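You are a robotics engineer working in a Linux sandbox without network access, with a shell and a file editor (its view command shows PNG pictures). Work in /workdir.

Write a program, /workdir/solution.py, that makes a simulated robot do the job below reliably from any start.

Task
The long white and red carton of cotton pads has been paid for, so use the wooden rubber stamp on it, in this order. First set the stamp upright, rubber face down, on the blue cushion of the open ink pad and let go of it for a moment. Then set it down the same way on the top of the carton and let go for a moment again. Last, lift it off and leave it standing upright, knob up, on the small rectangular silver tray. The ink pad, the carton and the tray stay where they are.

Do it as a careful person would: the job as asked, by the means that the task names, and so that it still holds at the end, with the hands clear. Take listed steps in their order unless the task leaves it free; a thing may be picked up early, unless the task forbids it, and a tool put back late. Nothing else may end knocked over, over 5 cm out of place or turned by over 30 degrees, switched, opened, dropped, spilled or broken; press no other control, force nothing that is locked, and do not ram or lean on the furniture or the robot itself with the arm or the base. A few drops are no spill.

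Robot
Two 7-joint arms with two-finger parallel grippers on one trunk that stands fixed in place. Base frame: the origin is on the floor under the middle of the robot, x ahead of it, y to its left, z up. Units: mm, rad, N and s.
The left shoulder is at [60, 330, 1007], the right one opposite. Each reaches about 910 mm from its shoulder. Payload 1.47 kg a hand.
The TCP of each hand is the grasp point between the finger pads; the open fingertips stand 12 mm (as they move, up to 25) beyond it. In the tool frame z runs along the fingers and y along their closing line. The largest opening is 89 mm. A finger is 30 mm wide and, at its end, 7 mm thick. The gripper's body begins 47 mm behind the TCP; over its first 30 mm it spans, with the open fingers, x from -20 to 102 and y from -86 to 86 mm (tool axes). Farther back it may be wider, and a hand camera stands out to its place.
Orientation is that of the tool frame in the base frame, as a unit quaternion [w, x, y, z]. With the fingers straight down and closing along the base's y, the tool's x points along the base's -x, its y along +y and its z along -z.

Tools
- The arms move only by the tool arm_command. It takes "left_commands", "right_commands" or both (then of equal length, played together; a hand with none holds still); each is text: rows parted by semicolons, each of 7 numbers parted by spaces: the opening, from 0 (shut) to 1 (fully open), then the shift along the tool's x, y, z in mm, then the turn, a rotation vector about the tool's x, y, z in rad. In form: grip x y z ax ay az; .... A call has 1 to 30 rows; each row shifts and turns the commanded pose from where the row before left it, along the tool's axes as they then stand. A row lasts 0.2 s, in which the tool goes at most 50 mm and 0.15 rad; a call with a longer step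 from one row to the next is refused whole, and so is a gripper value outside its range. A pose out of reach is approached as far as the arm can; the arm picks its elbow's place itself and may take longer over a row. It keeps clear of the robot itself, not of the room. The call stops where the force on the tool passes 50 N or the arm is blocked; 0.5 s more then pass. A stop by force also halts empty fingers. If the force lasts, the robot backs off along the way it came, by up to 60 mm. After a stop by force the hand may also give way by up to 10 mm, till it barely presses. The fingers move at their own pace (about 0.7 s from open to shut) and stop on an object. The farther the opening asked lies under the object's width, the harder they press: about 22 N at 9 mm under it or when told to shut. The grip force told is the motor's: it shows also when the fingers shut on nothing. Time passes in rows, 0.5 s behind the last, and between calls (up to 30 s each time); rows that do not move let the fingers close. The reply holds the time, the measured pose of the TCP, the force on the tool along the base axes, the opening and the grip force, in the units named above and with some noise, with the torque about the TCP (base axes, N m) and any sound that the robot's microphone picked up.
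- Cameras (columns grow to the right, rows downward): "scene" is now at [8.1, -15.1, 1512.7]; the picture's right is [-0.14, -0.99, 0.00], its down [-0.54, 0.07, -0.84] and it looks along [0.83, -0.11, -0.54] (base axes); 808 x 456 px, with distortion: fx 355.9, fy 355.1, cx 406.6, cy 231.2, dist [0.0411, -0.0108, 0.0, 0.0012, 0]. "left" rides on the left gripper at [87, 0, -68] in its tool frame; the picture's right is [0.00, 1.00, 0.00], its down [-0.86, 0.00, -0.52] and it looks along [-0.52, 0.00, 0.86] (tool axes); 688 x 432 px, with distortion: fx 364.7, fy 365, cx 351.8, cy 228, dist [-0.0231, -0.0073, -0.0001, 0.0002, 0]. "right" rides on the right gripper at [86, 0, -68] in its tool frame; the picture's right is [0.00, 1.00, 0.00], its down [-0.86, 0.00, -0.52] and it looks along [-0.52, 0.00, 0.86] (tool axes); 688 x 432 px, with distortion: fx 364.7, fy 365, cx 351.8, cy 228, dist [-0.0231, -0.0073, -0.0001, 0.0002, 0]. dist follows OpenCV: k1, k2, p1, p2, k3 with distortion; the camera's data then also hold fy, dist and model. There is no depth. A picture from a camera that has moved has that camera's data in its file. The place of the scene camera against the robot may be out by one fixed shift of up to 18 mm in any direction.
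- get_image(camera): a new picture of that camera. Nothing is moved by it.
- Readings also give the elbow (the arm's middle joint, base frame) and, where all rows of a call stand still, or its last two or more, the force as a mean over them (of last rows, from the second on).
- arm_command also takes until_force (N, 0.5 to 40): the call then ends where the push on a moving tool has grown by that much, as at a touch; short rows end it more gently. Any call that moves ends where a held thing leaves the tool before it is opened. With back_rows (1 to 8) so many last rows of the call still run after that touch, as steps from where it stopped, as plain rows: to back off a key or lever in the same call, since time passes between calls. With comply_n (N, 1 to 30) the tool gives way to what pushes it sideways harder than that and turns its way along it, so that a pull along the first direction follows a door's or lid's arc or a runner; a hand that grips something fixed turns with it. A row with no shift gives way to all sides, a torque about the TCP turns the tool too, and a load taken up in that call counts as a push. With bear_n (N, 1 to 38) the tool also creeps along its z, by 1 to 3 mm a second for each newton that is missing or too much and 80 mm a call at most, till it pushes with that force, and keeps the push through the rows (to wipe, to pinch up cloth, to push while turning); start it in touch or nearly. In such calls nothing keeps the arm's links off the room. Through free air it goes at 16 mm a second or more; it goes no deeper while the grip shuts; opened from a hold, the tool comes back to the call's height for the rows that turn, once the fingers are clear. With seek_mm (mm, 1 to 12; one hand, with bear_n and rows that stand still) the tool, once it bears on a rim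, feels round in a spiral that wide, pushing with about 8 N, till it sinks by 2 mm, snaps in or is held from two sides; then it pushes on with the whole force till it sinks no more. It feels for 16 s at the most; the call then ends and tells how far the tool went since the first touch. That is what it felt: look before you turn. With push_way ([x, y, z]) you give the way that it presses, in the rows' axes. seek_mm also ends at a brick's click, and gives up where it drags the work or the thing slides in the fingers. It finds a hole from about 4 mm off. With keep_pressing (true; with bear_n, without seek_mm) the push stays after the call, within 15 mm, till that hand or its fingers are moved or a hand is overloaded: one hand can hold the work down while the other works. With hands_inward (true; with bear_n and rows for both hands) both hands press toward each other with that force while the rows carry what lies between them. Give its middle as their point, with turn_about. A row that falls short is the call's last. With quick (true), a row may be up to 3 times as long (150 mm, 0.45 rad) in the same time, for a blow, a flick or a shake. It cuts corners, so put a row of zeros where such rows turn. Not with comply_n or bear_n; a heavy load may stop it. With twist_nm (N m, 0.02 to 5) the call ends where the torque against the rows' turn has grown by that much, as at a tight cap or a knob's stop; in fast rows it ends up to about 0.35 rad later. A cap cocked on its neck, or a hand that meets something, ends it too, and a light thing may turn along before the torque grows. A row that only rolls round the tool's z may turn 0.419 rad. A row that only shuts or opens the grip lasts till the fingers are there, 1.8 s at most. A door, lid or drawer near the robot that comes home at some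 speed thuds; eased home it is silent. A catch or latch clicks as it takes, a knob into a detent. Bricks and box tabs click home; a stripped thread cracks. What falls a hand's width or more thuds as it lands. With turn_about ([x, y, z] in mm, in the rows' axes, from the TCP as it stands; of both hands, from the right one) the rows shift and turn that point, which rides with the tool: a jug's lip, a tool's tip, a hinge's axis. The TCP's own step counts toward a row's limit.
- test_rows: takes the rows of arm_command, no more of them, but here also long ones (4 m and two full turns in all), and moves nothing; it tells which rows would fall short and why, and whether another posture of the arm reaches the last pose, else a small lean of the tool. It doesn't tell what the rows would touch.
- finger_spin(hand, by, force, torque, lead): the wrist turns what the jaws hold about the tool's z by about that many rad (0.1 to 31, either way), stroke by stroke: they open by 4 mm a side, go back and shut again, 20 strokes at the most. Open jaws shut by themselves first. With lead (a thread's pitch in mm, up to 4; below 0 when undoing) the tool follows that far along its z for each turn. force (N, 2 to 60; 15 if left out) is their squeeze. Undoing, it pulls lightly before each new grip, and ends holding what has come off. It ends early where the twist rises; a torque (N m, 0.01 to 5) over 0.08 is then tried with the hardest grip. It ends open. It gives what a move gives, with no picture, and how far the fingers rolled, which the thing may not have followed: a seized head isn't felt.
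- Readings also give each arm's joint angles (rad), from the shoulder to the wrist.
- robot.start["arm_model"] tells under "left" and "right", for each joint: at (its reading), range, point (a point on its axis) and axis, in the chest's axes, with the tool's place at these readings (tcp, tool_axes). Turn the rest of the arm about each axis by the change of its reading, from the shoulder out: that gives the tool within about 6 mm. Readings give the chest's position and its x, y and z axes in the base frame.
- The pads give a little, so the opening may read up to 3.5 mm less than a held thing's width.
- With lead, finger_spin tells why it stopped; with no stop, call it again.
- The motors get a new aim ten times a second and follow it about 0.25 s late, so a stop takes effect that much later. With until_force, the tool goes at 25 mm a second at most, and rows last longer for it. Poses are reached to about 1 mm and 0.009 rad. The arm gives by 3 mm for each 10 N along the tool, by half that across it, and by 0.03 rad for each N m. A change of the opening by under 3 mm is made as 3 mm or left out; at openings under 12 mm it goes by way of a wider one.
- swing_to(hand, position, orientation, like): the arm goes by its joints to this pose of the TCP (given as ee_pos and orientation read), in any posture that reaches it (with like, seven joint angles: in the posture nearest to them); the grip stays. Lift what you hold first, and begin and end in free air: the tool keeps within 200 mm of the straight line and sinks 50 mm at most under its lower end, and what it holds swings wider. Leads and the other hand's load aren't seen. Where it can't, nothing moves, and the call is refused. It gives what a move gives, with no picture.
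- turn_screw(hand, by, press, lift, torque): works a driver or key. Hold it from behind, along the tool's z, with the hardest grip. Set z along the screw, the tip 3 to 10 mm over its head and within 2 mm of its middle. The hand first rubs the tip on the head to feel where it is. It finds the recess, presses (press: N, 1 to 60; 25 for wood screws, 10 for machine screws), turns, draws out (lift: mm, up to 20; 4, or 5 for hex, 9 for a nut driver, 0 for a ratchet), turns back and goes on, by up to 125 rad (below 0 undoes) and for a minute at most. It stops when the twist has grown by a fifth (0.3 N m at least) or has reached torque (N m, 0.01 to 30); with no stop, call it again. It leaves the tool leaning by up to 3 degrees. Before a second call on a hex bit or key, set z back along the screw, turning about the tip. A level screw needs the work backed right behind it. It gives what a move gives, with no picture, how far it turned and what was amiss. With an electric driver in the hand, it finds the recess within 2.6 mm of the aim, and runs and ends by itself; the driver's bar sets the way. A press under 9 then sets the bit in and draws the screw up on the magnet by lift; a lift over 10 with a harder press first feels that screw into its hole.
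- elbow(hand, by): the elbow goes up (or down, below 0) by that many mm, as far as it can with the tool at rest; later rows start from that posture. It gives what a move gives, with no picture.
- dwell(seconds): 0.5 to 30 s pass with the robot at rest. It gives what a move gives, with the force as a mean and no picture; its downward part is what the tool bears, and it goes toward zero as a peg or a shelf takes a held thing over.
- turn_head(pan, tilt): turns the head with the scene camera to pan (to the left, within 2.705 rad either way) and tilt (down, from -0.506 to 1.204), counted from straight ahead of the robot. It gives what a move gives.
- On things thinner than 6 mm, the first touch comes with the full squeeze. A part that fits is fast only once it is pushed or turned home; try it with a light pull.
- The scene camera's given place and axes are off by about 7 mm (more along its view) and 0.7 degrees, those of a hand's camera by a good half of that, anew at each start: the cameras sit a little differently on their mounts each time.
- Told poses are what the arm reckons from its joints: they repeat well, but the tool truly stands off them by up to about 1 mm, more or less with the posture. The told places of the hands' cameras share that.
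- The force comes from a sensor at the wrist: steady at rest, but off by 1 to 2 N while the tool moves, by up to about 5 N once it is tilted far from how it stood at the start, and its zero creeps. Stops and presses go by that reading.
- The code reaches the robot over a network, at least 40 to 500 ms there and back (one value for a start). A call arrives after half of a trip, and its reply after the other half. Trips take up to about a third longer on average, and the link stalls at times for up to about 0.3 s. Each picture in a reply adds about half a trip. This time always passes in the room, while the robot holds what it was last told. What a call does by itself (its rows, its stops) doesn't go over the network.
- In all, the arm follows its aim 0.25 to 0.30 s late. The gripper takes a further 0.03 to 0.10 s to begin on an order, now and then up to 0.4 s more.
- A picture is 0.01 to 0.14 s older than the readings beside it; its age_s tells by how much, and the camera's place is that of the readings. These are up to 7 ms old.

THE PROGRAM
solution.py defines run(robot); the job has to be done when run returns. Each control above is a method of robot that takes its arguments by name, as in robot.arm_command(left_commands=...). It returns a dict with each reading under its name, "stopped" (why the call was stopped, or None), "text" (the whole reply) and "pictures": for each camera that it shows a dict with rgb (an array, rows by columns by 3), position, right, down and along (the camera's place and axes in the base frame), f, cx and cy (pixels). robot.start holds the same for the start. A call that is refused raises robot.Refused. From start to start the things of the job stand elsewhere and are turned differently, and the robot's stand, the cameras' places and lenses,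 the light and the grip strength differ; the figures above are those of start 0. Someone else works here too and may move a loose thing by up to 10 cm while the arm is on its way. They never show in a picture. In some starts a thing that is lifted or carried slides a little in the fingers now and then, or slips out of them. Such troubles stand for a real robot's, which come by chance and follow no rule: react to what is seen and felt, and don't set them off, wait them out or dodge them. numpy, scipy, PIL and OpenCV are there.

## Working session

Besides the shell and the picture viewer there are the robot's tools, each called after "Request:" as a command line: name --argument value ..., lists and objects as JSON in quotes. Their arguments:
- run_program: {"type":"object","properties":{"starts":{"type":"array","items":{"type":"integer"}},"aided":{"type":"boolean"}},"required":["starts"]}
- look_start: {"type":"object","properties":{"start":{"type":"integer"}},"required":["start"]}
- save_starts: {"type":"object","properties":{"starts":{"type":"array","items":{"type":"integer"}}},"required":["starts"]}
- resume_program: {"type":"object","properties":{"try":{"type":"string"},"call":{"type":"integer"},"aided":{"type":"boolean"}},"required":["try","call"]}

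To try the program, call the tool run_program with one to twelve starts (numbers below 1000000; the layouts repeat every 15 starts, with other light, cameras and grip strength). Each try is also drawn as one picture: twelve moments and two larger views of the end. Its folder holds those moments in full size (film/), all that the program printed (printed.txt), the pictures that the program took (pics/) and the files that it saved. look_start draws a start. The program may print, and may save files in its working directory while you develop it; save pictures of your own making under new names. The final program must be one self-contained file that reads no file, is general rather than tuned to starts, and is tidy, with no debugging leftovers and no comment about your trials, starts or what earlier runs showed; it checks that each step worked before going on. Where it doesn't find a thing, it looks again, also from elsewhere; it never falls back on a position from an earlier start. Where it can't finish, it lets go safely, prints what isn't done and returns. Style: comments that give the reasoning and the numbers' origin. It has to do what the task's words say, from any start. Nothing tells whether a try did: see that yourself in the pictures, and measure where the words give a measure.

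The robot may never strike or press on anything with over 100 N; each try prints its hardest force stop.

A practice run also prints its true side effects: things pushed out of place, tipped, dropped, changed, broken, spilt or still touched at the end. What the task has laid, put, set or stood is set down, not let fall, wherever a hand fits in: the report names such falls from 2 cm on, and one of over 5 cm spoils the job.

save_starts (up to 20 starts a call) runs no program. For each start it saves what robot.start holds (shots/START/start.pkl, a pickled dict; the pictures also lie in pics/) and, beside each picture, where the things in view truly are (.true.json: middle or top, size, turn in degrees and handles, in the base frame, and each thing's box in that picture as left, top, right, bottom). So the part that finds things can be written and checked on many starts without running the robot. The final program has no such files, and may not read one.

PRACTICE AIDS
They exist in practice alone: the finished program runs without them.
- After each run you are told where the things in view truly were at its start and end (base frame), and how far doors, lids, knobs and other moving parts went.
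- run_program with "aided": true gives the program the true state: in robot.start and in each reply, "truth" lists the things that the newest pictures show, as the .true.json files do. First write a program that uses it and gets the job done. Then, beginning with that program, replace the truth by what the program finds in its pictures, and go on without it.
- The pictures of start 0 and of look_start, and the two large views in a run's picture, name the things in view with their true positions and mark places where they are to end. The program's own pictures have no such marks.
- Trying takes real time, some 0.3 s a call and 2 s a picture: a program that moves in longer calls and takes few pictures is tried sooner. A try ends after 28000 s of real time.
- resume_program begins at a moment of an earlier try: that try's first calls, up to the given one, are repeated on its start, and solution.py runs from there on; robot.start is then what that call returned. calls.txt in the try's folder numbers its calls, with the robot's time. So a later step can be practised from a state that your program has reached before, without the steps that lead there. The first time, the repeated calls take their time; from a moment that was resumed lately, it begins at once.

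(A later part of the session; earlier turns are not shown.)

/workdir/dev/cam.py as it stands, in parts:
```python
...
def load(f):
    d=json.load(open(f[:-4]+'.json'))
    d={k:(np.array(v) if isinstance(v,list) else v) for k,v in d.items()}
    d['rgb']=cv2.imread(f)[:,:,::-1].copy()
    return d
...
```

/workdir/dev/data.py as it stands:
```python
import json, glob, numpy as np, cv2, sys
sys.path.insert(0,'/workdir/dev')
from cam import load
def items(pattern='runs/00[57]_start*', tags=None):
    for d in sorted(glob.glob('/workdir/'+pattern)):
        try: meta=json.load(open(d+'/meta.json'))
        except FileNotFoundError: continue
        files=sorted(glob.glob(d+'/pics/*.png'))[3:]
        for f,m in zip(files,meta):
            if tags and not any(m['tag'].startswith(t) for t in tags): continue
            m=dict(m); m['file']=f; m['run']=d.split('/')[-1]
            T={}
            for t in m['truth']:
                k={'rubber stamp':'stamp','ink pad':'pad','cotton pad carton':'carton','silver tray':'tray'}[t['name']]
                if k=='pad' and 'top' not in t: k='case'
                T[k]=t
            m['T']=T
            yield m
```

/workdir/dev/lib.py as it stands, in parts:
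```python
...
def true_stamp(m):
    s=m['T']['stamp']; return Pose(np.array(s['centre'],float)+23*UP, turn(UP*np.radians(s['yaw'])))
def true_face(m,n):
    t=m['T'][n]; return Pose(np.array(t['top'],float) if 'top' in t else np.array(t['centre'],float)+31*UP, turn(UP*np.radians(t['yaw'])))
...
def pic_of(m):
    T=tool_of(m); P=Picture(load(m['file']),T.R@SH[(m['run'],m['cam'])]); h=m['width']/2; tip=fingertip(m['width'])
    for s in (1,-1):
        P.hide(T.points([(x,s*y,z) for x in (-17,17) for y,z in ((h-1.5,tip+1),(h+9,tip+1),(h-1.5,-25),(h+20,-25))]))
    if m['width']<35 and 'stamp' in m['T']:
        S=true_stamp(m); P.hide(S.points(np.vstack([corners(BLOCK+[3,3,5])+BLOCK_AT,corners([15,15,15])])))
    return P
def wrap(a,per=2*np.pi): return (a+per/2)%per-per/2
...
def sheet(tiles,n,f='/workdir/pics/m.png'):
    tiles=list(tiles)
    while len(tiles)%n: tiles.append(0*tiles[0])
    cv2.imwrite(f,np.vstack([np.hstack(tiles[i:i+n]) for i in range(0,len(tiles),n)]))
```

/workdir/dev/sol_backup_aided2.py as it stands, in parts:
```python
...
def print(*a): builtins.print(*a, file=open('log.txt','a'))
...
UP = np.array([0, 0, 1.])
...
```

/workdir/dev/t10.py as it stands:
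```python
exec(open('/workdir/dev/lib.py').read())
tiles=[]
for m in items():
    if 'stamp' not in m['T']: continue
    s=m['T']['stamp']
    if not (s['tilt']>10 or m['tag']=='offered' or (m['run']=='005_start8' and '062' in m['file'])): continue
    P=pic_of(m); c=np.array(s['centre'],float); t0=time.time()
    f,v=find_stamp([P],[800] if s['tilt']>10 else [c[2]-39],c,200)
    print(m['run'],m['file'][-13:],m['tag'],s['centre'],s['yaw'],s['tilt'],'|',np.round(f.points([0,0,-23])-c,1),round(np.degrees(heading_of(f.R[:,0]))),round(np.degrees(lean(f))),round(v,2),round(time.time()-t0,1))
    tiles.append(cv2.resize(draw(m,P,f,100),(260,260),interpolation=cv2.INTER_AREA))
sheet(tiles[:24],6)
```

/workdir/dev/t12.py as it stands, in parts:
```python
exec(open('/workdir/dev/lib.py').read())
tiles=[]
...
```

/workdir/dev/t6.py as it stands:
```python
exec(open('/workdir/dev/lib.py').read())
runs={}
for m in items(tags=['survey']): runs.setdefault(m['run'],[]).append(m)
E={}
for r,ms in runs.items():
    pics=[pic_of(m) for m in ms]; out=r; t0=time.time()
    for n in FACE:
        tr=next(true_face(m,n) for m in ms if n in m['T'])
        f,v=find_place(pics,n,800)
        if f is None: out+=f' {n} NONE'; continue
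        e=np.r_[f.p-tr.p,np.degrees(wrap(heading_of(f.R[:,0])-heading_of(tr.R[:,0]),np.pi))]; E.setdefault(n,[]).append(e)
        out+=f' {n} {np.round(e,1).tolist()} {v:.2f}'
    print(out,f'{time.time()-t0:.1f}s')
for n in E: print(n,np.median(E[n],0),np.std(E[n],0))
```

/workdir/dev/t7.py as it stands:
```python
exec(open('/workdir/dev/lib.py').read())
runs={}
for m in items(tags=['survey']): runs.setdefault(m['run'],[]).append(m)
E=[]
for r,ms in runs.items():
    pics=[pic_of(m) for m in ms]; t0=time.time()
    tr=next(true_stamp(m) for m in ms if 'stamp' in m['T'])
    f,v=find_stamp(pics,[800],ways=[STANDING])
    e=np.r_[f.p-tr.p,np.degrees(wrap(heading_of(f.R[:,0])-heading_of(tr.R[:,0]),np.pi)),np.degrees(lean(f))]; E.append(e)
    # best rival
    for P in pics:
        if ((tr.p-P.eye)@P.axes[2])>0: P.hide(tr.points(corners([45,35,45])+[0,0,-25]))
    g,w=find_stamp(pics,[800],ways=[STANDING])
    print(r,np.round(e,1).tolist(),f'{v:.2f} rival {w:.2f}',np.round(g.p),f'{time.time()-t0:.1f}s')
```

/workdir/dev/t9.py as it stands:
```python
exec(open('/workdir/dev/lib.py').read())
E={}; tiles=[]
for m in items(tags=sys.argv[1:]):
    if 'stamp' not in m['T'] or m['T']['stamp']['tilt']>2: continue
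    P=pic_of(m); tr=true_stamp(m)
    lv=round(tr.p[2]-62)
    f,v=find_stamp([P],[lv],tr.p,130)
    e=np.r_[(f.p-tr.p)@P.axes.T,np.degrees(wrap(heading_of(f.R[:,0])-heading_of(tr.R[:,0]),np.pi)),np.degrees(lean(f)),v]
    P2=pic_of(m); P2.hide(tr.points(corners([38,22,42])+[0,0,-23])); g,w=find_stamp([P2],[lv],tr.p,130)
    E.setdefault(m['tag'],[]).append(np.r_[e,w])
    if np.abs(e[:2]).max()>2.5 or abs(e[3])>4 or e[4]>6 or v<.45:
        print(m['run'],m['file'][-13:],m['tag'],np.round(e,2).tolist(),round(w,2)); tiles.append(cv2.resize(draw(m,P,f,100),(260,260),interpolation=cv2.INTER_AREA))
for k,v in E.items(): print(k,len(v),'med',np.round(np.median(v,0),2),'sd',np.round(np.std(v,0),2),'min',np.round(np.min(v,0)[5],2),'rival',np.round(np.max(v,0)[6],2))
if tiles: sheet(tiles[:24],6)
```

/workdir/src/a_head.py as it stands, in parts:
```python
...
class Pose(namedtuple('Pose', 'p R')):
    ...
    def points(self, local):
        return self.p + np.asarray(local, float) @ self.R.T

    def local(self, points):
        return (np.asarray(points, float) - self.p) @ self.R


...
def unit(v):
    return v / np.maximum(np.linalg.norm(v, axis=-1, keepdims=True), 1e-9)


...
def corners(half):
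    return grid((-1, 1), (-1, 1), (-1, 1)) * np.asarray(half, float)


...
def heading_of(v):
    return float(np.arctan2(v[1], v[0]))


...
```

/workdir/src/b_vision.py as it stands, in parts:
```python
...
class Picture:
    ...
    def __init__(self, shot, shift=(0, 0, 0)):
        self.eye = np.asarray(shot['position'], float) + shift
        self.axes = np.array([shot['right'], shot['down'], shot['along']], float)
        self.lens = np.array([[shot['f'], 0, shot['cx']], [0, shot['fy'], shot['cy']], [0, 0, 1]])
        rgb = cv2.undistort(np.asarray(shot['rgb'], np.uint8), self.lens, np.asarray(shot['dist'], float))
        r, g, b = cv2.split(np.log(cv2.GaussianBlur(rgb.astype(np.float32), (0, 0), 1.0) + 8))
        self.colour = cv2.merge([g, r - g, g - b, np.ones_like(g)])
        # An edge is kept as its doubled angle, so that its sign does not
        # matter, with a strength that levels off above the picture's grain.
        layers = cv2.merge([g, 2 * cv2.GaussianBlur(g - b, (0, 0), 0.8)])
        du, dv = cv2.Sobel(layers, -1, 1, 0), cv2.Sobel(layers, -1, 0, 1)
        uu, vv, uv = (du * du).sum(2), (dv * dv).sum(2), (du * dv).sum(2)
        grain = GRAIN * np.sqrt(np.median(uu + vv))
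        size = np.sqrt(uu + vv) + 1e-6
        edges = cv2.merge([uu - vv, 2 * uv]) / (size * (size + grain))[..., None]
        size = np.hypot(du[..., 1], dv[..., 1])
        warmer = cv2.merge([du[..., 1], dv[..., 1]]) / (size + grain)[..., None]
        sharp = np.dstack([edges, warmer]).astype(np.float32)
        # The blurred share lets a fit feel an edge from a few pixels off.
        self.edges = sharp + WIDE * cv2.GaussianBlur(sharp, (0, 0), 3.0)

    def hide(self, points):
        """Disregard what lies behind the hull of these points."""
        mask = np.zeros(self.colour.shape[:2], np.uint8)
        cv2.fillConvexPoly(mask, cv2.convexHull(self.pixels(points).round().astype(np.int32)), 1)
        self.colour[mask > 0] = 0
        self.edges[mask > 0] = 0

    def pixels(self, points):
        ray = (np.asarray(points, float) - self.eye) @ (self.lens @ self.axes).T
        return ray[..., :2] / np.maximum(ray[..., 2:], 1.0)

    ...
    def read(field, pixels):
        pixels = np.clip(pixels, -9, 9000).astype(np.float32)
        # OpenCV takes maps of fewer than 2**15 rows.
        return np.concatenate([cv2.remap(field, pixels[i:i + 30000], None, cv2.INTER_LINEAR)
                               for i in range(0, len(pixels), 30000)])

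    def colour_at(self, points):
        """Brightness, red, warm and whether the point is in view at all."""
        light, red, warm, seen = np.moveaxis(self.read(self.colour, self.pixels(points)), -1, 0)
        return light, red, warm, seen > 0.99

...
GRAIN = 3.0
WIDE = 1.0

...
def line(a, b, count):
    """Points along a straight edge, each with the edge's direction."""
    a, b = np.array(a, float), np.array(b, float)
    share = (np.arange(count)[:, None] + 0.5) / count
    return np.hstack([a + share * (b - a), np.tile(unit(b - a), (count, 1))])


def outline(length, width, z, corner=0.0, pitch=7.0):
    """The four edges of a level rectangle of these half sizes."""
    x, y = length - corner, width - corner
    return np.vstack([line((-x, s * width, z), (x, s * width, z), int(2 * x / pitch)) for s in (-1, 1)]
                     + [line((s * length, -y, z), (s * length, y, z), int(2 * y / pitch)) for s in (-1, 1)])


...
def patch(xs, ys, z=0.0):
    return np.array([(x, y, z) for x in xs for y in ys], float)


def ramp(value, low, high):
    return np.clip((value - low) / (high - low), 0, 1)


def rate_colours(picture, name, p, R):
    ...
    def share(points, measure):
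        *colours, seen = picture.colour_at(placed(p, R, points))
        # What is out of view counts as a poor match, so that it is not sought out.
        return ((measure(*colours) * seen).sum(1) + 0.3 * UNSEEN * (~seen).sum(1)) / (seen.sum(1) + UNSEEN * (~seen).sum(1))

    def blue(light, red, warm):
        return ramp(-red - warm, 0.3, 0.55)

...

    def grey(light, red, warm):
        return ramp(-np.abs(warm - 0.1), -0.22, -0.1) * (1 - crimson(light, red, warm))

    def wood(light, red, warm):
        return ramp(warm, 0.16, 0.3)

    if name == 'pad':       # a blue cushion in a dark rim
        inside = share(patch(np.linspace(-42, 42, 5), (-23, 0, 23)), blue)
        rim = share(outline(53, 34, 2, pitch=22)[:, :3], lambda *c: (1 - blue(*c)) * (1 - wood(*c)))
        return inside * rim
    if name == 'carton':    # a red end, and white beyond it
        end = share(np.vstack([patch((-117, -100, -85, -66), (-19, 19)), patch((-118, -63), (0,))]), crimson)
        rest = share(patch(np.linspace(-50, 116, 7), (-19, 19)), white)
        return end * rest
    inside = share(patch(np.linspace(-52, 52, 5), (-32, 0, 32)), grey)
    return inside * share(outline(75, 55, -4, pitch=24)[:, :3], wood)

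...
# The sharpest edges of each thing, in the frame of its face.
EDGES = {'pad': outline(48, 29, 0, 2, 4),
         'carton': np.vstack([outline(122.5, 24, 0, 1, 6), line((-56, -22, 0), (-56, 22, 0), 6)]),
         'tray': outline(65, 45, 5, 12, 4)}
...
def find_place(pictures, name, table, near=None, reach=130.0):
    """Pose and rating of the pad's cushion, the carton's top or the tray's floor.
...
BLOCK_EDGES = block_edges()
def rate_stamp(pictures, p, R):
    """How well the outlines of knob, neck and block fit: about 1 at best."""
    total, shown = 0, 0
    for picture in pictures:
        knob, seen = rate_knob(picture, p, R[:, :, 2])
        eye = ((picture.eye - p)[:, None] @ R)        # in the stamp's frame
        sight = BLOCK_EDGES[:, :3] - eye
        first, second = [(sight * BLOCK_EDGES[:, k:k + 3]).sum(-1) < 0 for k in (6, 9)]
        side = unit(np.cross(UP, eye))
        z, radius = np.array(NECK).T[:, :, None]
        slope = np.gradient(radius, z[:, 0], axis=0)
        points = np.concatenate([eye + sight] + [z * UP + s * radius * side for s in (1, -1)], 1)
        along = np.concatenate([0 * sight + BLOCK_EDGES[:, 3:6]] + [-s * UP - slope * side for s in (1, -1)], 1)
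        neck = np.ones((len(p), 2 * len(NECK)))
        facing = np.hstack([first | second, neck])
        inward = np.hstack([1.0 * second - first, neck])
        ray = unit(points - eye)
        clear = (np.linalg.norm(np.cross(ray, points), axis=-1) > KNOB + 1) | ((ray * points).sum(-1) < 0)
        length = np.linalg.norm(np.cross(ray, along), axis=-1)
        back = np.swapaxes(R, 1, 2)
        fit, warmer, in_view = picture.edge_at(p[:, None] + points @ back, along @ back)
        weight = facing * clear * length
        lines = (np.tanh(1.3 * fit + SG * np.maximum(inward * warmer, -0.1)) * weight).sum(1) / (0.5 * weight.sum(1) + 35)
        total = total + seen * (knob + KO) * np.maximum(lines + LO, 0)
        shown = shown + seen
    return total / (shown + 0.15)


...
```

View /workdir/pics/m.png

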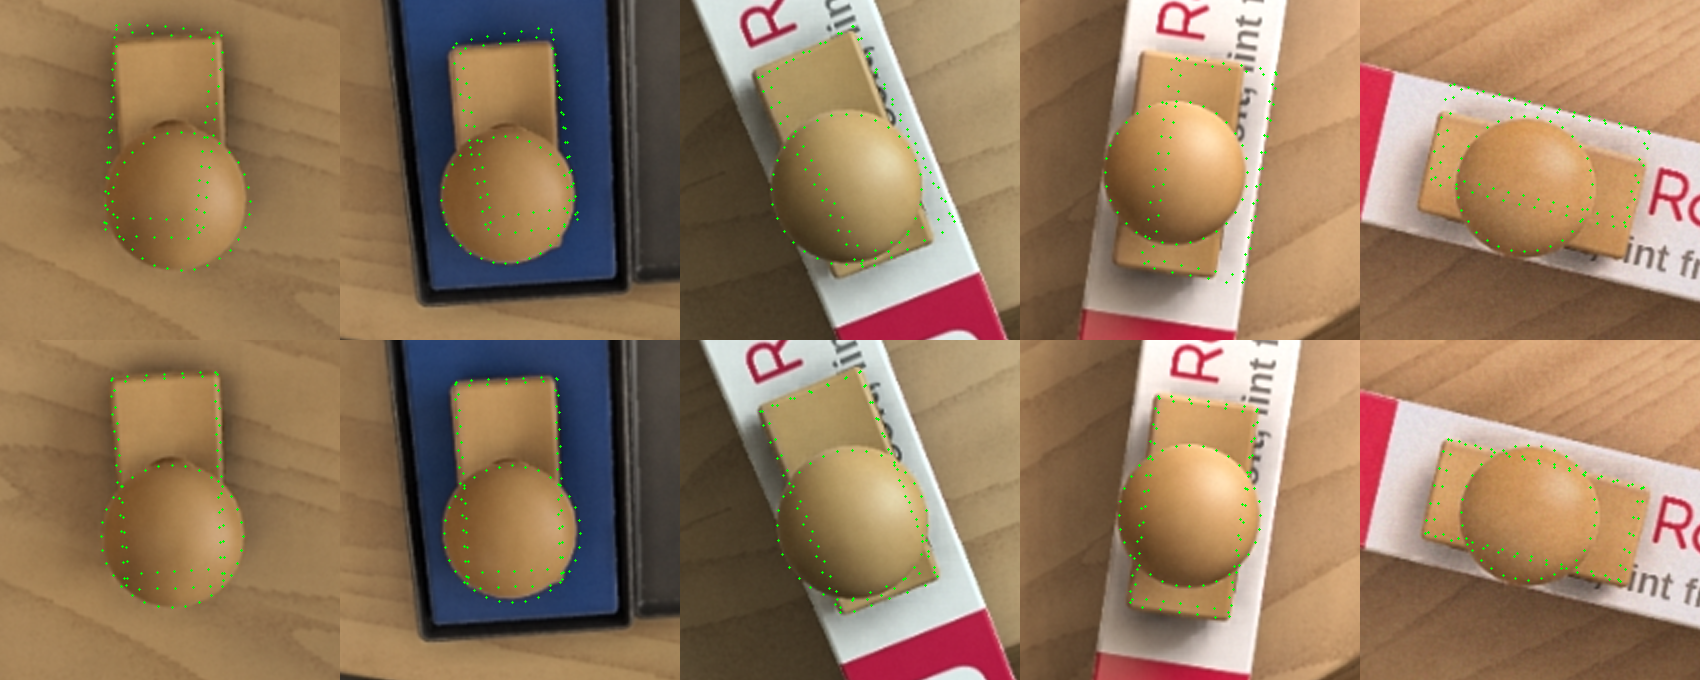

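```bash
cd /workdir; python - <<'EOF'
s=open('src/b_vision.py').read()
old=s[s.index("        size = np.sqrt(uu + vv) + 1e-6"):s.index("        sharp = np.dstack")]
new='''        size, nearby = np.sqrt(uu + vv) + 1e-6, np.ones((5, 5), np.uint8)
        edges = cv2.merge([uu - vv, 2 * uv]) / (size * (cv2.dilate(size, nearby) + grain))[..., None]
        size = cv2.dilate(np.hypot(du[..., 1], dv[..., 1]), nearby)
        warmer = cv2.merge([du[..., 1], dv[..., 1]]) / (size + grain)[..., None]
'''
s=s.replace(old,new)
old=s[s.index("        first, second = [(sight"):s.index("        side = unit(np.cross(UP, eye))")]
new='''        first, second = [-(unit(sight) * BLOCK_EDGES[:, k:k + 3]).sum(-1) for k in (6, 9)]
        # Two edges of a face seen edge-on are one in the picture and count once.
        outer, crease = first * second < 0, ramp(np.minimum(first, second), 0.1, 0.4)
'''
s=s.replace(old,new).replace("np.hstack([first | second, neck])","np.hstack([outer + crease, neck])").replace("np.hstack([1.0 * second - first, neck])","np.hstack([outer * np.sign(second), neck])")
s=s.replace("WIDE = 1.0","WIDE = 1.3")
open('src/b_vision.py','w').write(s)
EOF
(python dev/t7.py > /tmp/o7 &  python dev/t9.py high look set; wait; cat /tmp/o7 ; python dev/t10.py | cut -c1-130 | grep -v "see " | cut -d'|' -f2 | tr '\n' ';')
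```

```text
005_start0 013_right.png high [0.89, -1.63, 6.45, 0.21, 1.47, 0.44] 0.15
005_start0 037_right.png high [2.7, 1.09, 0.04, -0.32, 2.61, 0.53] 0.15
005_start1 013_right.png high [1.87, 2.18, -5.17, -1.29, 1.66, 0.44] 0.17
005_start1 016_right.png look [1.33, 1.25, 3.93, -1.2, 3.37, 0.4] 0.18
005_start1 034_right.png set pad [1.6, 0.78, 0.8, -0.5, 1.61, 0.43] 0.15
005_start3 013_right.png high [0.28, -0.98, 9.94, -0.21, 1.17, 0.42] 0.15
005_start3 015_right.png look [0.02, -0.62, -0.42, -1.74, 0.62, 0.39] 0.13
005_start7 /013_left.png high [-0.28, 1.53, -1.09, 0.07, 0.34, 0.43] 0.16
005_start7 /016_left.png look [-0.22, 0.51, -1.69, -0.62, 0.5, 0.4] 0.13
007_start10 013_right.png high [-0.52, -0.72, 1.68, -0.66, 0.88, 0.43] 0.13
007_start10 015_right.png look [-0.74, -0.74, 3.92, -0.1, 1.12, 0.43] 0.18
007_start10 061_right.png set carton [-0.21, 0.24, 3.28, 0.43, 1.43, 0.44] 0.18
007_start12 013_right.png high [1.03, 0.56, 2.51, -1.04, 2.13, 0.43] 0.09
007_start12 015_right.png look [0.92, 0.61, 1.55, -2.34, 2.5, 0.42] 0.16
007_start13 013_right.png high [-0.82, 1.21, -0.28, 0.25, 1.29, 0.44] 0.16
007_start13 064_right.png high [-0.33, 0.82, 8.52, 0.84, 2.33, 0.44] 0.25
007_start13 066_right.png look [0.73, 1.18, 3.16, 1.0, 0.19, 0.45] 0.12
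007_start14 013_right.png high [-0.11, 0.43, -1.06, -0.33, 0.68, 0.39] 0.12
007_start14 015_right.png look [0.28, 0.76, -0.56, -1.49, 1.22, 0.37] 0.11
007_start14 063_right.png high [-0.2, -0.83, 8.39, -0.52, 1.02, 0.41] 0.17
007_start14 066_right.png look [-1.11, -1.0, 6.87, -0.53, 0.89, 0.41] 0.12
007_start21 013_right.png high [-0.51, -0.1, 1.87, 0.96, 0.39, 0.42] 0.18
007_start23 015_right.png look [0.96, -0.93, -2.38, -1.22, 1.57, 0.43] 0.13
007_start9 013_right.png high [0.91, 0.43, 3.55, -0.01, 0.44, 0.37] 0.09
007_start9 026_right.png high [1.54, 0.71, 4.94, -0.44, 0.76, 0.42] 0.13
007_start9 028_right.png look [0.33, 1.71, 4.72, -0.22, 1.33, 0.45] 0.17
007_start9 039_right.png high [1.13, 0.03, 4.94, -0.38, 0.59, 0.42] 0.09
007_start9 041_right.png look [0.13, 0.14, 4.37, -0.18, 0.95, 0.44] 0.17
007_start9 053_right.png high [0.22, 0.47, 6.39, -0.07, 1.0, 0.42] 0.12
007_start9 055_right.png look [-0.62, 1.47, 4.26, -0.26, 1.47, 0.44] 0.17
high 43 med [ 0.28  0.43  2.96 -0.21  1.    0.48  0.17] sd [0.82 0.96 3.57 0.71 0.79 0.04 0.04] min 0.37 rival 0.25
look 43 med [ 0.33  0.3   1.22 -0.21  1.09  0.48  0.16] sd [0.63 0.76 2.22 0.85 0.69 0.05 0.03] min 0.37 rival 0.25
set pad 12 med [ 0.3   0.37  0.05 -0.56  1.54  0.53  0.17] sd [0.74 0.57 0.84 1.31 0.63 0.05 0.04] min 0.43 rival 0.29
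set carton 12 med [ 0.67  0.47  3.19 -0.35  1.14  0.49  0.15] sd [0.45 0.78 1.6  0.74 0.8  0.03 0.03] min 0.44 rival 0.18
set tray 11 med [ 0.41 -0.26  2.01  0.14  0.91  0.52  0.16] sd [0.62 1.11 2.16 0.71 0.78 0.04 0.04] min 0.46 rival 0.22
005_start0 [1.1, -2.7, 1.6, 2.3, 0.9] 0.40 rival 0.20 [466. 369. 843.] 7.8s
005_start1 [-1.5, -0.2, -1.9, -0.7, 1.6] 0.50 rival 0.19 [448. 337. 852.] 6.8s
005_start2 [0.3, 0.3, 4.2, -1.8, 1.6] 0.29 rival 0.23 [ 490. -764.  874.] 6.7s
005_start3 [0.2, -0.7, -1.4, -1.8, 3.4] 0.42 rival 0.18 [437. 333. 851.] 6.6s
005_start4 [1.3, 0.1, 4.0, -1.3, 0.3] 0.62 rival 0.17 [ 471. -126.  857.] 7.3s
005_start5 [0.6, -1.1, -1.8, 0.3, 1.5] 0.45 rival 0.20 [ 498. -779.  868.] 6.8s
005_start7 [-2.5, -1.6, -4.3, 0.0, 1.7] 0.32 rival 0.19 [877. 273. 860.] 5.9s
005_start8 [-0.7, -0.1, 3.1, -0.4, 0.3] 0.42 rival 0.20 [790. 588. 876.] 5.8s
007_start10 [-1.0, 0.8, 0.9, -1.2, 2.2] 0.54 rival 0.18 [457. 333. 867.] 6.3s
007_start11 [-2.1, -1.8, -1.4, -0.6, 5.6] 0.54 rival 0.17 [ 891. -558.  859.] 5.8s
007_start12 [-0.3, -2.3, 3.2, -0.4, 1.8] 0.52 rival 0.23 [ 488. -775.  872.] 5.9s
007_start13 [-0.9, 0.5, -1.3, 1.6, 0.4] 0.49 rival 0.19 [ 846. -512.  860.] 7.2s
007_start14 [0.1, 0.4, -0.4, -0.9, 1.0] 0.54 rival 0.16 [455. 251. 873.] 7.8s
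007_start20 [2.8, 1.5, 2.9, 0.7, 0.8] 0.47 rival 0.21 [ 506. -765.  867.] 7.5s
007_start21 [-0.7, 1.5, 3.6, 0.8, 0.8] 0.40 rival 0.20 [453. 333. 859.] 5.6s
007_start22 [-2.2, 1.1, 2.6, 0.1, 0.4] 0.34 rival 0.15 [457. 347. 863.] 6.1s
007_start23 [0.6, -1.2, 1.5, 0.2, 0.5] 0.41 rival 0.22 [ 805. -774.  866.] 6.0s
007_start9 [-0.8, 2.6, -7.6, -3.5, 6.0] 0.50 rival 0.20 [456. 250. 885.] 6.2s
 [ 0.4 -0.3  5.1] 164 1 0.46 0.8; [ 0.9 -1.7 -0.5] 157 1 0.42 0.8; [-1.1  0.9 -7.1] 107 16 0.52 0.7; [2.2 1.8 3.8] -38 91 0.65 0.6; [-2.4  0.8 -0. ] 109 93 0.57 0.7; [-0.6  0.9 -7.4] 92 2 0.48 0.7; [113.8 -65.1  11.7] -101 91 0.1 0.6; [-0.5 -0.3  0.8] 153 1 0.47 0.8; [-1.4 -1.2 -1.3] 144 1 0.43 0.8; [1.3 3.6 3.5] -20 91 0.63 0.6; [ 2.2 -0.7 -8.8] -20 87 0.73 0.7; [ 1.6  2.4 -2.2] -20 91 0.7 0.7; [ 0.6 -0.2 -3.8] -20 89 0.76 0.9; [ 1.3  1.4 -1.7] -21 90 0.67 0.8; [-0.4 -0.6 -4.1] 87 90 0.64 0.6; [-0.7  0.5  0.6] 87 93 0.65 0.7; [-1.8  0.7  2.5] 87 99 0.64 0.7; [-1.2 -0.7 -2. ] 87 88 0.67 0.8; [-1.5  0.6 -2.6] 86 89 0.65 0.8;
```

```bash
cd /workdir; cat > dev/t13.py <<'EOF'
exec(open('/workdir/dev/lib.py').read())
ZS=float(sys.argv[1]); E={}; tiles=[]
for m in items(tags=['see','over','set']):
    n=m['tag'].split()[1]
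    if n not in m['T']: continue
    P=pic_of(m); tr=true_face(m,n)
    if m['tag'][:3]=='set' and 'stamp' in m['T']:
        S=true_stamp(m); P.hide(S.points(np.vstack([corners(BLOCK+2)+BLOCK_AT,corners([13,13,13])])))
    f,v=find_place([P],n,800,tr.p)
    shown=P.colour_at(tr.points(EDGES[n][:,:3])[None])[3].mean()
    if f is None: print(m['run'],m['file'][-13:],m['tag'],'NONE shown',round(shown,2)); continue
    e=np.r_[tr.local(f.p),np.degrees(wrap(heading_of(f.R[:,0])-heading_of(tr.R[:,0]),np.pi)),v,shown]
    if np.abs(e[:2]).max()>3.5 or abs(e[3])>2.5 or v<.5: print(m['run'],m['file'][-13:],m['tag'],np.round(e,2).tolist())
    else: E.setdefault(m['tag'],[]).append(e)
for k,v in E.items(): print(k,len(v),'med',np.round(np.median(v,0),2),'sd',np.round(np.std(v,0),2),'min',np.round(np.min(v,0)[4:],2))
# where does the red end?
prof=[]
for m in items(tags=['survey']):
    if 'carton' in m['T'] and m['cam']=='right':
        P=pic_of(m); f,v=find_place([P],'carton',800,true_face(m,'carton').p,30)
        if f is None: continue
        xs=np.arange(-130,131,.5); l,r,w,s=P.colour_at(f.points(patch(xs,[-20,20]))[None]); a=(r-w)[0].reshape(-1,2).mean(1)
        if s.all(): k=np.where((a>a.max()/2)&(xs<-30))[0]; prof.append((xs[k[0]],xs[k[-1]]))
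print(np.median(prof,0))
EOF
python dev/t13.py 0
```

```text
005_start0 026_right.png over pad [3.59, 1.84, 0.0, 0.76, 0.85, 0.58]
005_start0 048_right.png see carton [7.28, -1.6, 0.0, -0.16, 0.73, 0.5]
005_start1 049_right.png see carton [7.44, -0.74, 0.0, -0.33, 0.91, 0.69]
005_start1 058_right.png set carton [6.58, -0.97, 0.0, -0.48, 0.91, 0.78]
005_start1 074_right.png over tray [2.25, 1.78, 0.0, 4.38, 0.56, 0.43]
005_start2 /025_left.png see pad [-0.37, 6.64, 0.0, 3.19, 0.3, 0.14]
005_start2 /027_left.png over pad [1.76, 3.94, 0.0, -0.04, 0.78, 0.57]
005_start2 /034_left.png set pad [0.6, 3.88, 0.0, -0.15, 0.81, 0.82]
005_start2 050_right.png see carton [6.88, 0.16, 0.0, -0.95, 0.95, 0.73]
005_start2 060_right.png set carton [6.17, 1.79, 0.0, -0.69, 0.9, 0.75]
005_start3 064_right.png see carton [7.49, 0.37, 0.0, 0.59, 0.87, 0.61]
005_start3 /104_left.png over tray [6.05, -1.47, 0.0, 0.42, 0.62, 0.44]
005_start5 025_right.png see pad [0.8, 3.84, 0.0, 0.1, 0.8, 0.61]
005_start8 048_right.png see carton [6.86, -1.44, 0.0, 0.08, 0.87, 0.62]
007_start10 050_right.png see carton [6.72, 1.01, 0.0, 0.69, 1.0, 0.69]
007_start10 052_right.png over carton [5.26, 1.99, 0.0, -0.4, 0.46, 0.74]
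007_start10 /093_left.png over tray [-0.68, -5.71, 0.0, -0.45, 0.6, 0.43]
007_start11 049_right.png see carton [7.4, 0.88, 0.0, 1.21, 0.84, 0.56]
007_start11 076_right.png over tray [-6.36, 1.09, 0.0, 1.91, 0.71, 0.58]
007_start12 023_right.png see pad [-2.95, -2.51, 0.0, 0.36, 0.47, 0.4]
007_start12 049_right.png see carton [7.11, 0.2, 0.0, 0.31, 0.88, 0.63]
007_start12 051_right.png over carton [-13.68, -0.27, 0.0, 0.42, 0.53, 0.62]
007_start12 060_right.png set carton [6.23, 0.46, 0.0, 0.31, 0.82, 0.77]
007_start12 /092_left.png over tray [6.13, -6.47, 0.0, 7.47, 0.56, 0.38]
007_start13 049_right.png see carton [-0.97, -1.06, 0.0, 5.16, 0.29, 0.45]
007_start13 052_right.png over carton NONE shown 0.38
007_start13 076_right.png over tray [-8.21, -1.02, 0.0, 0.69, 0.72, 0.51]
007_start14 049_right.png see carton [7.77, 0.52, 0.0, -0.03, 1.03, 0.89]
007_start14 051_right.png over carton [6.22, 0.04, 0.0, -0.06, 0.69, 0.48]
007_start14 060_right.png set carton [6.16, 0.33, 0.0, -0.31, 0.94, 0.72]
007_start21 024_right.png see pad NONE shown 0.28
007_start22 /025_left.png see pad [2.74, 3.63, 0.0, 0.15, 0.87, 0.93]
007_start22 /052_left.png see carton [5.4, -1.43, 0.0, 0.19, 0.67, 0.62]
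007_start22 /054_left.png over carton NONE shown 0.42
007_start22 /064_left.png set carton [5.76, -0.82, 0.0, -0.09, 0.98, 0.88]
007_start22 /080_left.png over tray [-5.8, -5.52, 0.0, -8.65, 0.57, 0.44]
007_start23 050_right.png see carton [7.64, 0.69, 0.0, 0.51, 0.92, 0.66]
see pad 14 med [-0.82  2.26  0.   -0.01  0.88  1.  ] sd [2.01 1.8  0.   0.31 0.06 0.18] min [0.73 0.47]
set pad 12 med [-0.21  1.78  0.    0.12  0.82  0.81] sd [1.67 2.23 0.   0.52 0.02 0.1 ] min [0.76 0.76]
over carton 7 med [ 0.96  0.02  0.   -0.35  0.78  0.69] sd [0.45 0.8  0.   0.57 0.1  0.07] min [0.74 0.62]
set carton 7 med [0.89 0.35 0.   0.17 0.92 0.8 ] sd [0.67 0.59 0.   0.33 0.08 0.07] min [0.78 0.74]
see tray 12 med [ 0.41 -1.53  0.   -0.02  0.98  0.81] sd [0.91 1.32 0.   0.5  0.11 0.15] min [0.74 0.45]
over tray 3 med [ 0.61 -0.28  0.    0.37  0.55  0.55] sd [0.64 0.63 0.   0.48 0.08 0.03] min [0.55 0.55]
set tray 10 med [ 1.03 -1.31  0.    0.18  0.96  0.94] sd [0.89 0.94 0.   0.43 0.06 0.05] min [0.85 0.86]
over pad 13 med [-1.6  -1.8   0.   -0.04  0.78  0.51] sd [2.07 2.3  0.   0.49 0.09 0.05] min [0.59 0.44]
[-122.5  -51.5]
```

```bash
cd /workdir; cat > dev/t14.py <<'EOF'
exec(open('/workdir/dev/lib.py').read())
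tiles=[]
for n,tag,k in (('pad','set pad',4),('tray','see tray',4),('carton','set carton',4)):
    for m in list(items(tags=[tag]))[1::3][:k]:
        P=pic_of(m); tr=true_face(m,n)
        d=load(m['file']); im=cv2.undistort(d['rgb'][:,:,::-1].copy(),P.lens,d['dist'])
        sc=2.6 if n!='carton' else 1.5
        ys,xs=np.meshgrid((np.arange(300)-150)/-sc,(np.arange(400)-200)/sc,indexing='ij')
        z=EDGES[n][0,2]
        t=cv2.remap(im,P.pixels(tr.points(np.stack([xs,ys,0*xs+z],-1))).astype(np.float32),None,cv2.INTER_CUBIC)
        for x,y in EDGES[n][:,:2]: cv2.circle(t,(int(200+x*sc+.5),int(150-y*sc+.5)),1,(0,255,0),-1)
        tiles.append(t)
sheet(tiles,4)
EOF
python dev/t14.py
```

```text
(no output)
```

View /workdir/pics/m.png

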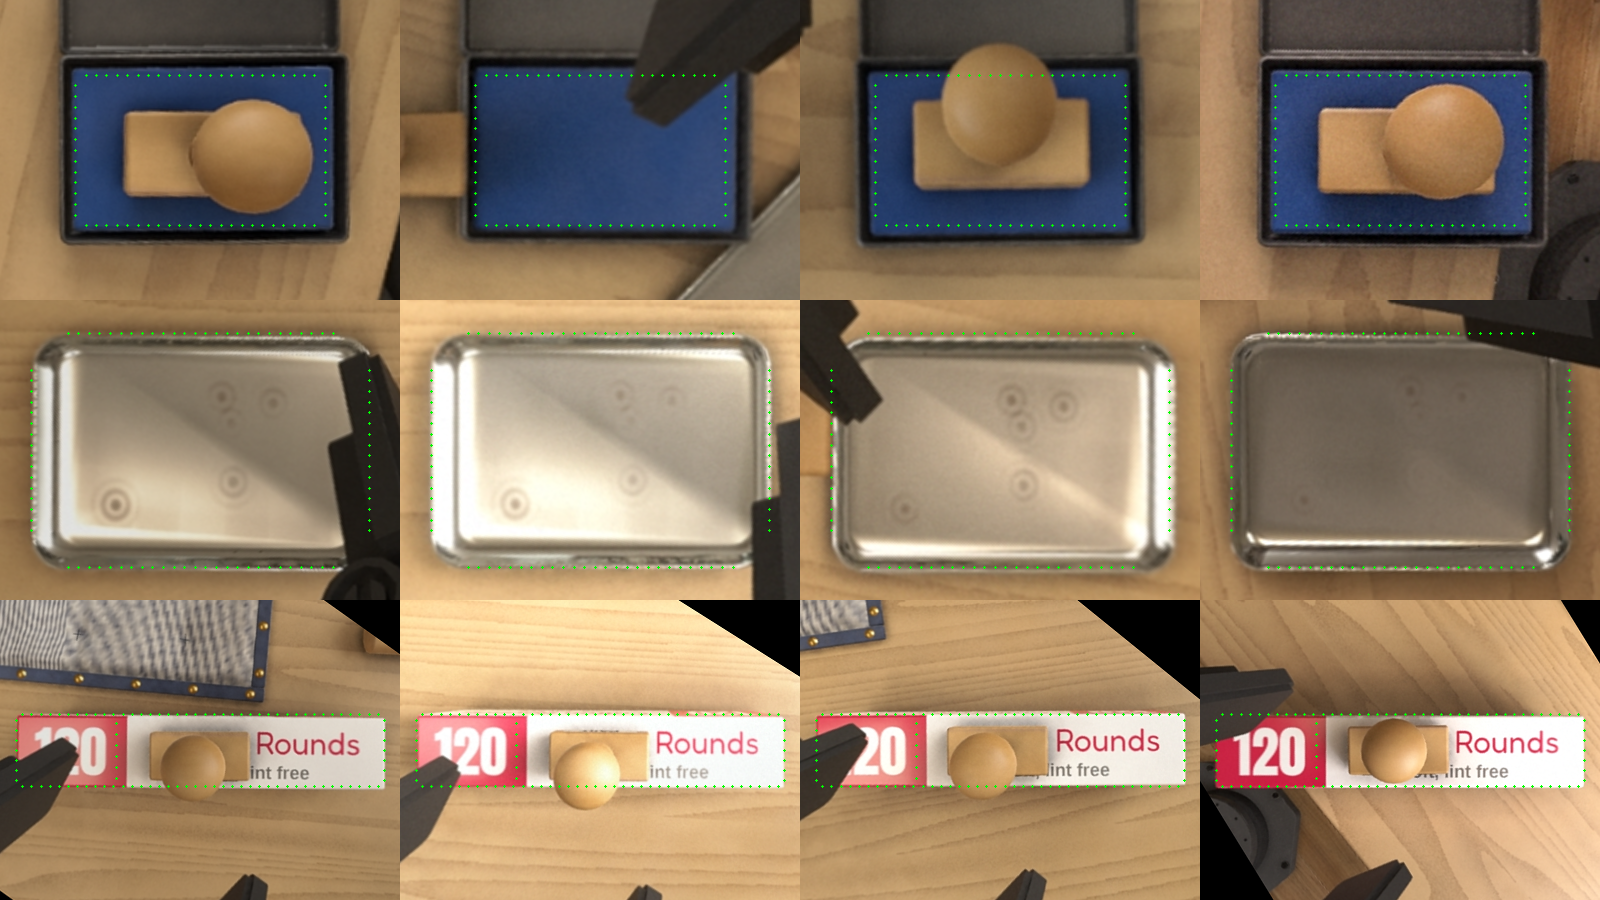

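```bash
cd /workdir; python - <<'EOF'
s=open('src/b_vision.py').read()
s=s.replace("'pad': outline(48, 29, 0, 2, 4),","'pad': np.vstack([outline(50.3, 31.5, 0, 2, 4), outline(55, 36, 2, 3, 6)]),")
s=s.replace("line((-56, -22, 0), (-56, 22, 0), 6)","line((-49, -22, 0), (-49, 22, 0), 8)")
s=s.replace("patch((-117, -100, -85, -66), (-19, 19)), patch((-118, -63), (0,))","patch((-117, -97, -76, -55), (-19, 19)), patch((-118, -54), (0,))").replace("np.linspace(-50, 116, 7)","np.linspace(-43, 116, 7)")
s=s.replace('''        inside = share(patch(np.linspace(-42, 42, 5), (-23, 0, 23)), blue)
        rim = share(outline(53, 34, 2, pitch=22)[:, :3], lambda *c: (1 - blue(*c)) * (1 - wood(*c)))
        return inside * rim''','''        inside = share(patch(np.linspace(-44, 44, 5), (-25, 0, 25)), blue)
        return inside * (1 - share(outline(57, 38, 2, pitch=22)[:, :3], blue))''')
open('src/b_vision.py','w').write(s)
EOF
python - <<'EOF'
s=open('/workdir/dev/t6.py').read()
s=s.replace("        out+=f' {n} {np.round(e,1).tolist()} {v:.2f}'","""        p2=[pic_of(m) for m in ms]
        for P in p2: P.hide(tr.points(corners([FACE[n][0]+5,FACE[n][1]+5,FACE[n][2]/2+3])-[0,0,FACE[n][2]/2]))
        g,w=find_place(p2,n,800)
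        out+=f' {n} {np.abs(e[:2]).max():.0f} {v:.2f} /{w:.2f} '+(str(np.round(g.p[:2])) if w>.4 else '')""")
open('/workdir/dev/t6.py','w').write(s)
EOF
python dev/t6.py > /tmp/o6 & python dev/t13.py 0 | grep -v "over "; wait; cat /tmp/o6
```

```text
005_start1 058_right.png set carton [-70.6, 74.14, 0.0, 87.68, 0.38, 0.78]
005_start2 /025_left.png see pad [2.01, 4.92, 0.0, 3.55, 0.3, 0.22]
007_start12 023_right.png see pad [-5.87, -0.47, 0.0, -0.26, 0.54, 0.42]
007_start13 049_right.png see carton [39.46, 0.53, 0.0, 4.74, 0.34, 0.44]
007_start14 082_right.png set tray [1.61, -3.62, 0.0, 0.13, 0.91, 0.93]
007_start21 024_right.png see pad [40.82, 18.01, 0.0, -80.97, 0.3, 0.28]
007_start22 /052_left.png see carton [3.82, -1.48, 0.0, 0.28, 0.71, 0.65]
see pad 16 med [-0.19  0.04  0.    0.21  1.14  0.93] sd [1.15 0.61 0.   0.29 0.12 0.19] min [0.77 0.48]
set pad 13 med [ 0.05  0.14  0.   -0.07  1.02  0.86] sd [1.15 0.72 0.   0.51 0.03 0.08] min [0.98 0.8 ]
see carton 10 med [0.53 0.29 0.   0.25 0.95 0.65] sd [0.29 0.87 0.   0.55 0.1  0.1 ] min [0.74 0.51]
set carton 11 med [-0.3   0.34  0.    0.03  0.99  0.79] sd [0.87 0.63 0.   0.49 0.08 0.07] min [0.84 0.73]
see tray 12 med [ 0.41 -1.52  0.    0.01  0.98  0.81] sd [0.91 1.32 0.   0.52 0.11 0.15] min [0.74 0.45]
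set tray 9 med [ 1.   -1.28  0.    0.14  0.98  0.95] sd [0.91 0.88 0.   0.41 0.05 0.05] min [0.9  0.86]
[-121.    -50.25]
005_start0 pad 3 1.10 /0.62 [951. -54.] carton 2 1.10 /0.00  tray 3 1.10 /0.74 [474. 664.] 10.3s
005_start1 pad 1 1.04 /0.56 [ 920. -135.] carton 2 1.10 /0.00  tray 3 1.11 /0.55 [644. -98.] 8.7s
005_start2 pad 2 1.11 /0.43 [867. -42.] carton 5 0.61 /0.09  tray 4 1.03 /0.67 [621. 193.] 9.0s
005_start3 pad 2 1.03 /0.51 [ 868. -131.] carton 1 1.12 /0.00  tray 2 1.06 /0.54 [856. 307.] 8.7s
005_start4 pad 4 1.05 /0.58 [949. -96.] carton 1 1.13 /0.00  tray 5 1.11 /0.71 [472. 644.] 7.2s
005_start5 pad 1 1.07 /0.55 [917. -29.] carton 1 1.09 /0.00  tray 1 1.00 /0.59 [443. 660.] 7.7s
005_start7 pad 2 1.08 /0.52 [913. -87.] carton 1 0.76 /0.00  tray 5 1.02 /0.64 [454. 641.] 9.1s
005_start8 pad 2 1.12 /0.50 [865. -83.] carton 2 1.09 /0.00  tray 2 0.90 /0.68 [423. 655.] 11.1s
007_start10 pad 2 1.08 /0.54 [ 910. -127.] carton 2 1.09 /0.00  tray 2 1.05 /0.54 [ 688. -120.] 7.9s
007_start11 pad 0 1.09 /0.62 [ 948. -150.] carton 1 1.09 /0.00  tray 3 1.05 /0.63 [951. 302.] 9.0s
007_start12 pad 1 1.04 /0.48 [868. -40.] carton 0 1.12 /0.00  tray 4 1.06 /0.69 [431. 662.] 10.1s
007_start13 pad 2 1.05 /0.59 [912. -82.] carton 1 1.08 /0.00  tray 1 1.08 /0.67 [453. 638.] 9.3s
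007_start14 pad 1 0.87 /0.50 [868. -86.] carton 0 1.08 /0.00  tray 2 0.85 /0.54 [859. 355.] 10.0s
007_start20 pad 5 1.09 /0.57 [913. -25.] carton 3 1.01 /0.00  tray 4 1.06 /0.65 [455. 664.] 8.6s
007_start21 pad 0 0.99 /0.56 [ 913. -127.] carton 1 1.06 /0.00  tray 1 1.07 /0.51 [899. 310.] 11.7s
007_start22 pad 1 1.12 /0.58 [914. -89.] carton 2 0.83 /0.00  tray 2 1.08 /0.68 [458. 640.] 10.0s
007_start23 pad 2 1.11 /0.49 [864. -77.] carton 1 1.09 /0.21  tray 2 1.09 /0.63 [428. 653.] 9.5s
007_start9 pad 1 1.04 /0.47 [ 864. -127.] carton 2 1.06 /0.00  tray 2 1.04 /0.54 [849. 314.] 8.8s
pad [ 0.0175355   0.3245681  -1.73960382  0.17450187] [1.32281302 1.86591583 2.57872616 0.39551225]
carton [ 0.37338112 -0.28083333  0.24283018  0.15473066] [1.76448586 1.04201305 1.16575646 0.43295042]
tray [-0.3710247   1.06422095  0.71876218  0.06129992] [1.681217   2.47701042 3.35339565 0.54586158]
```

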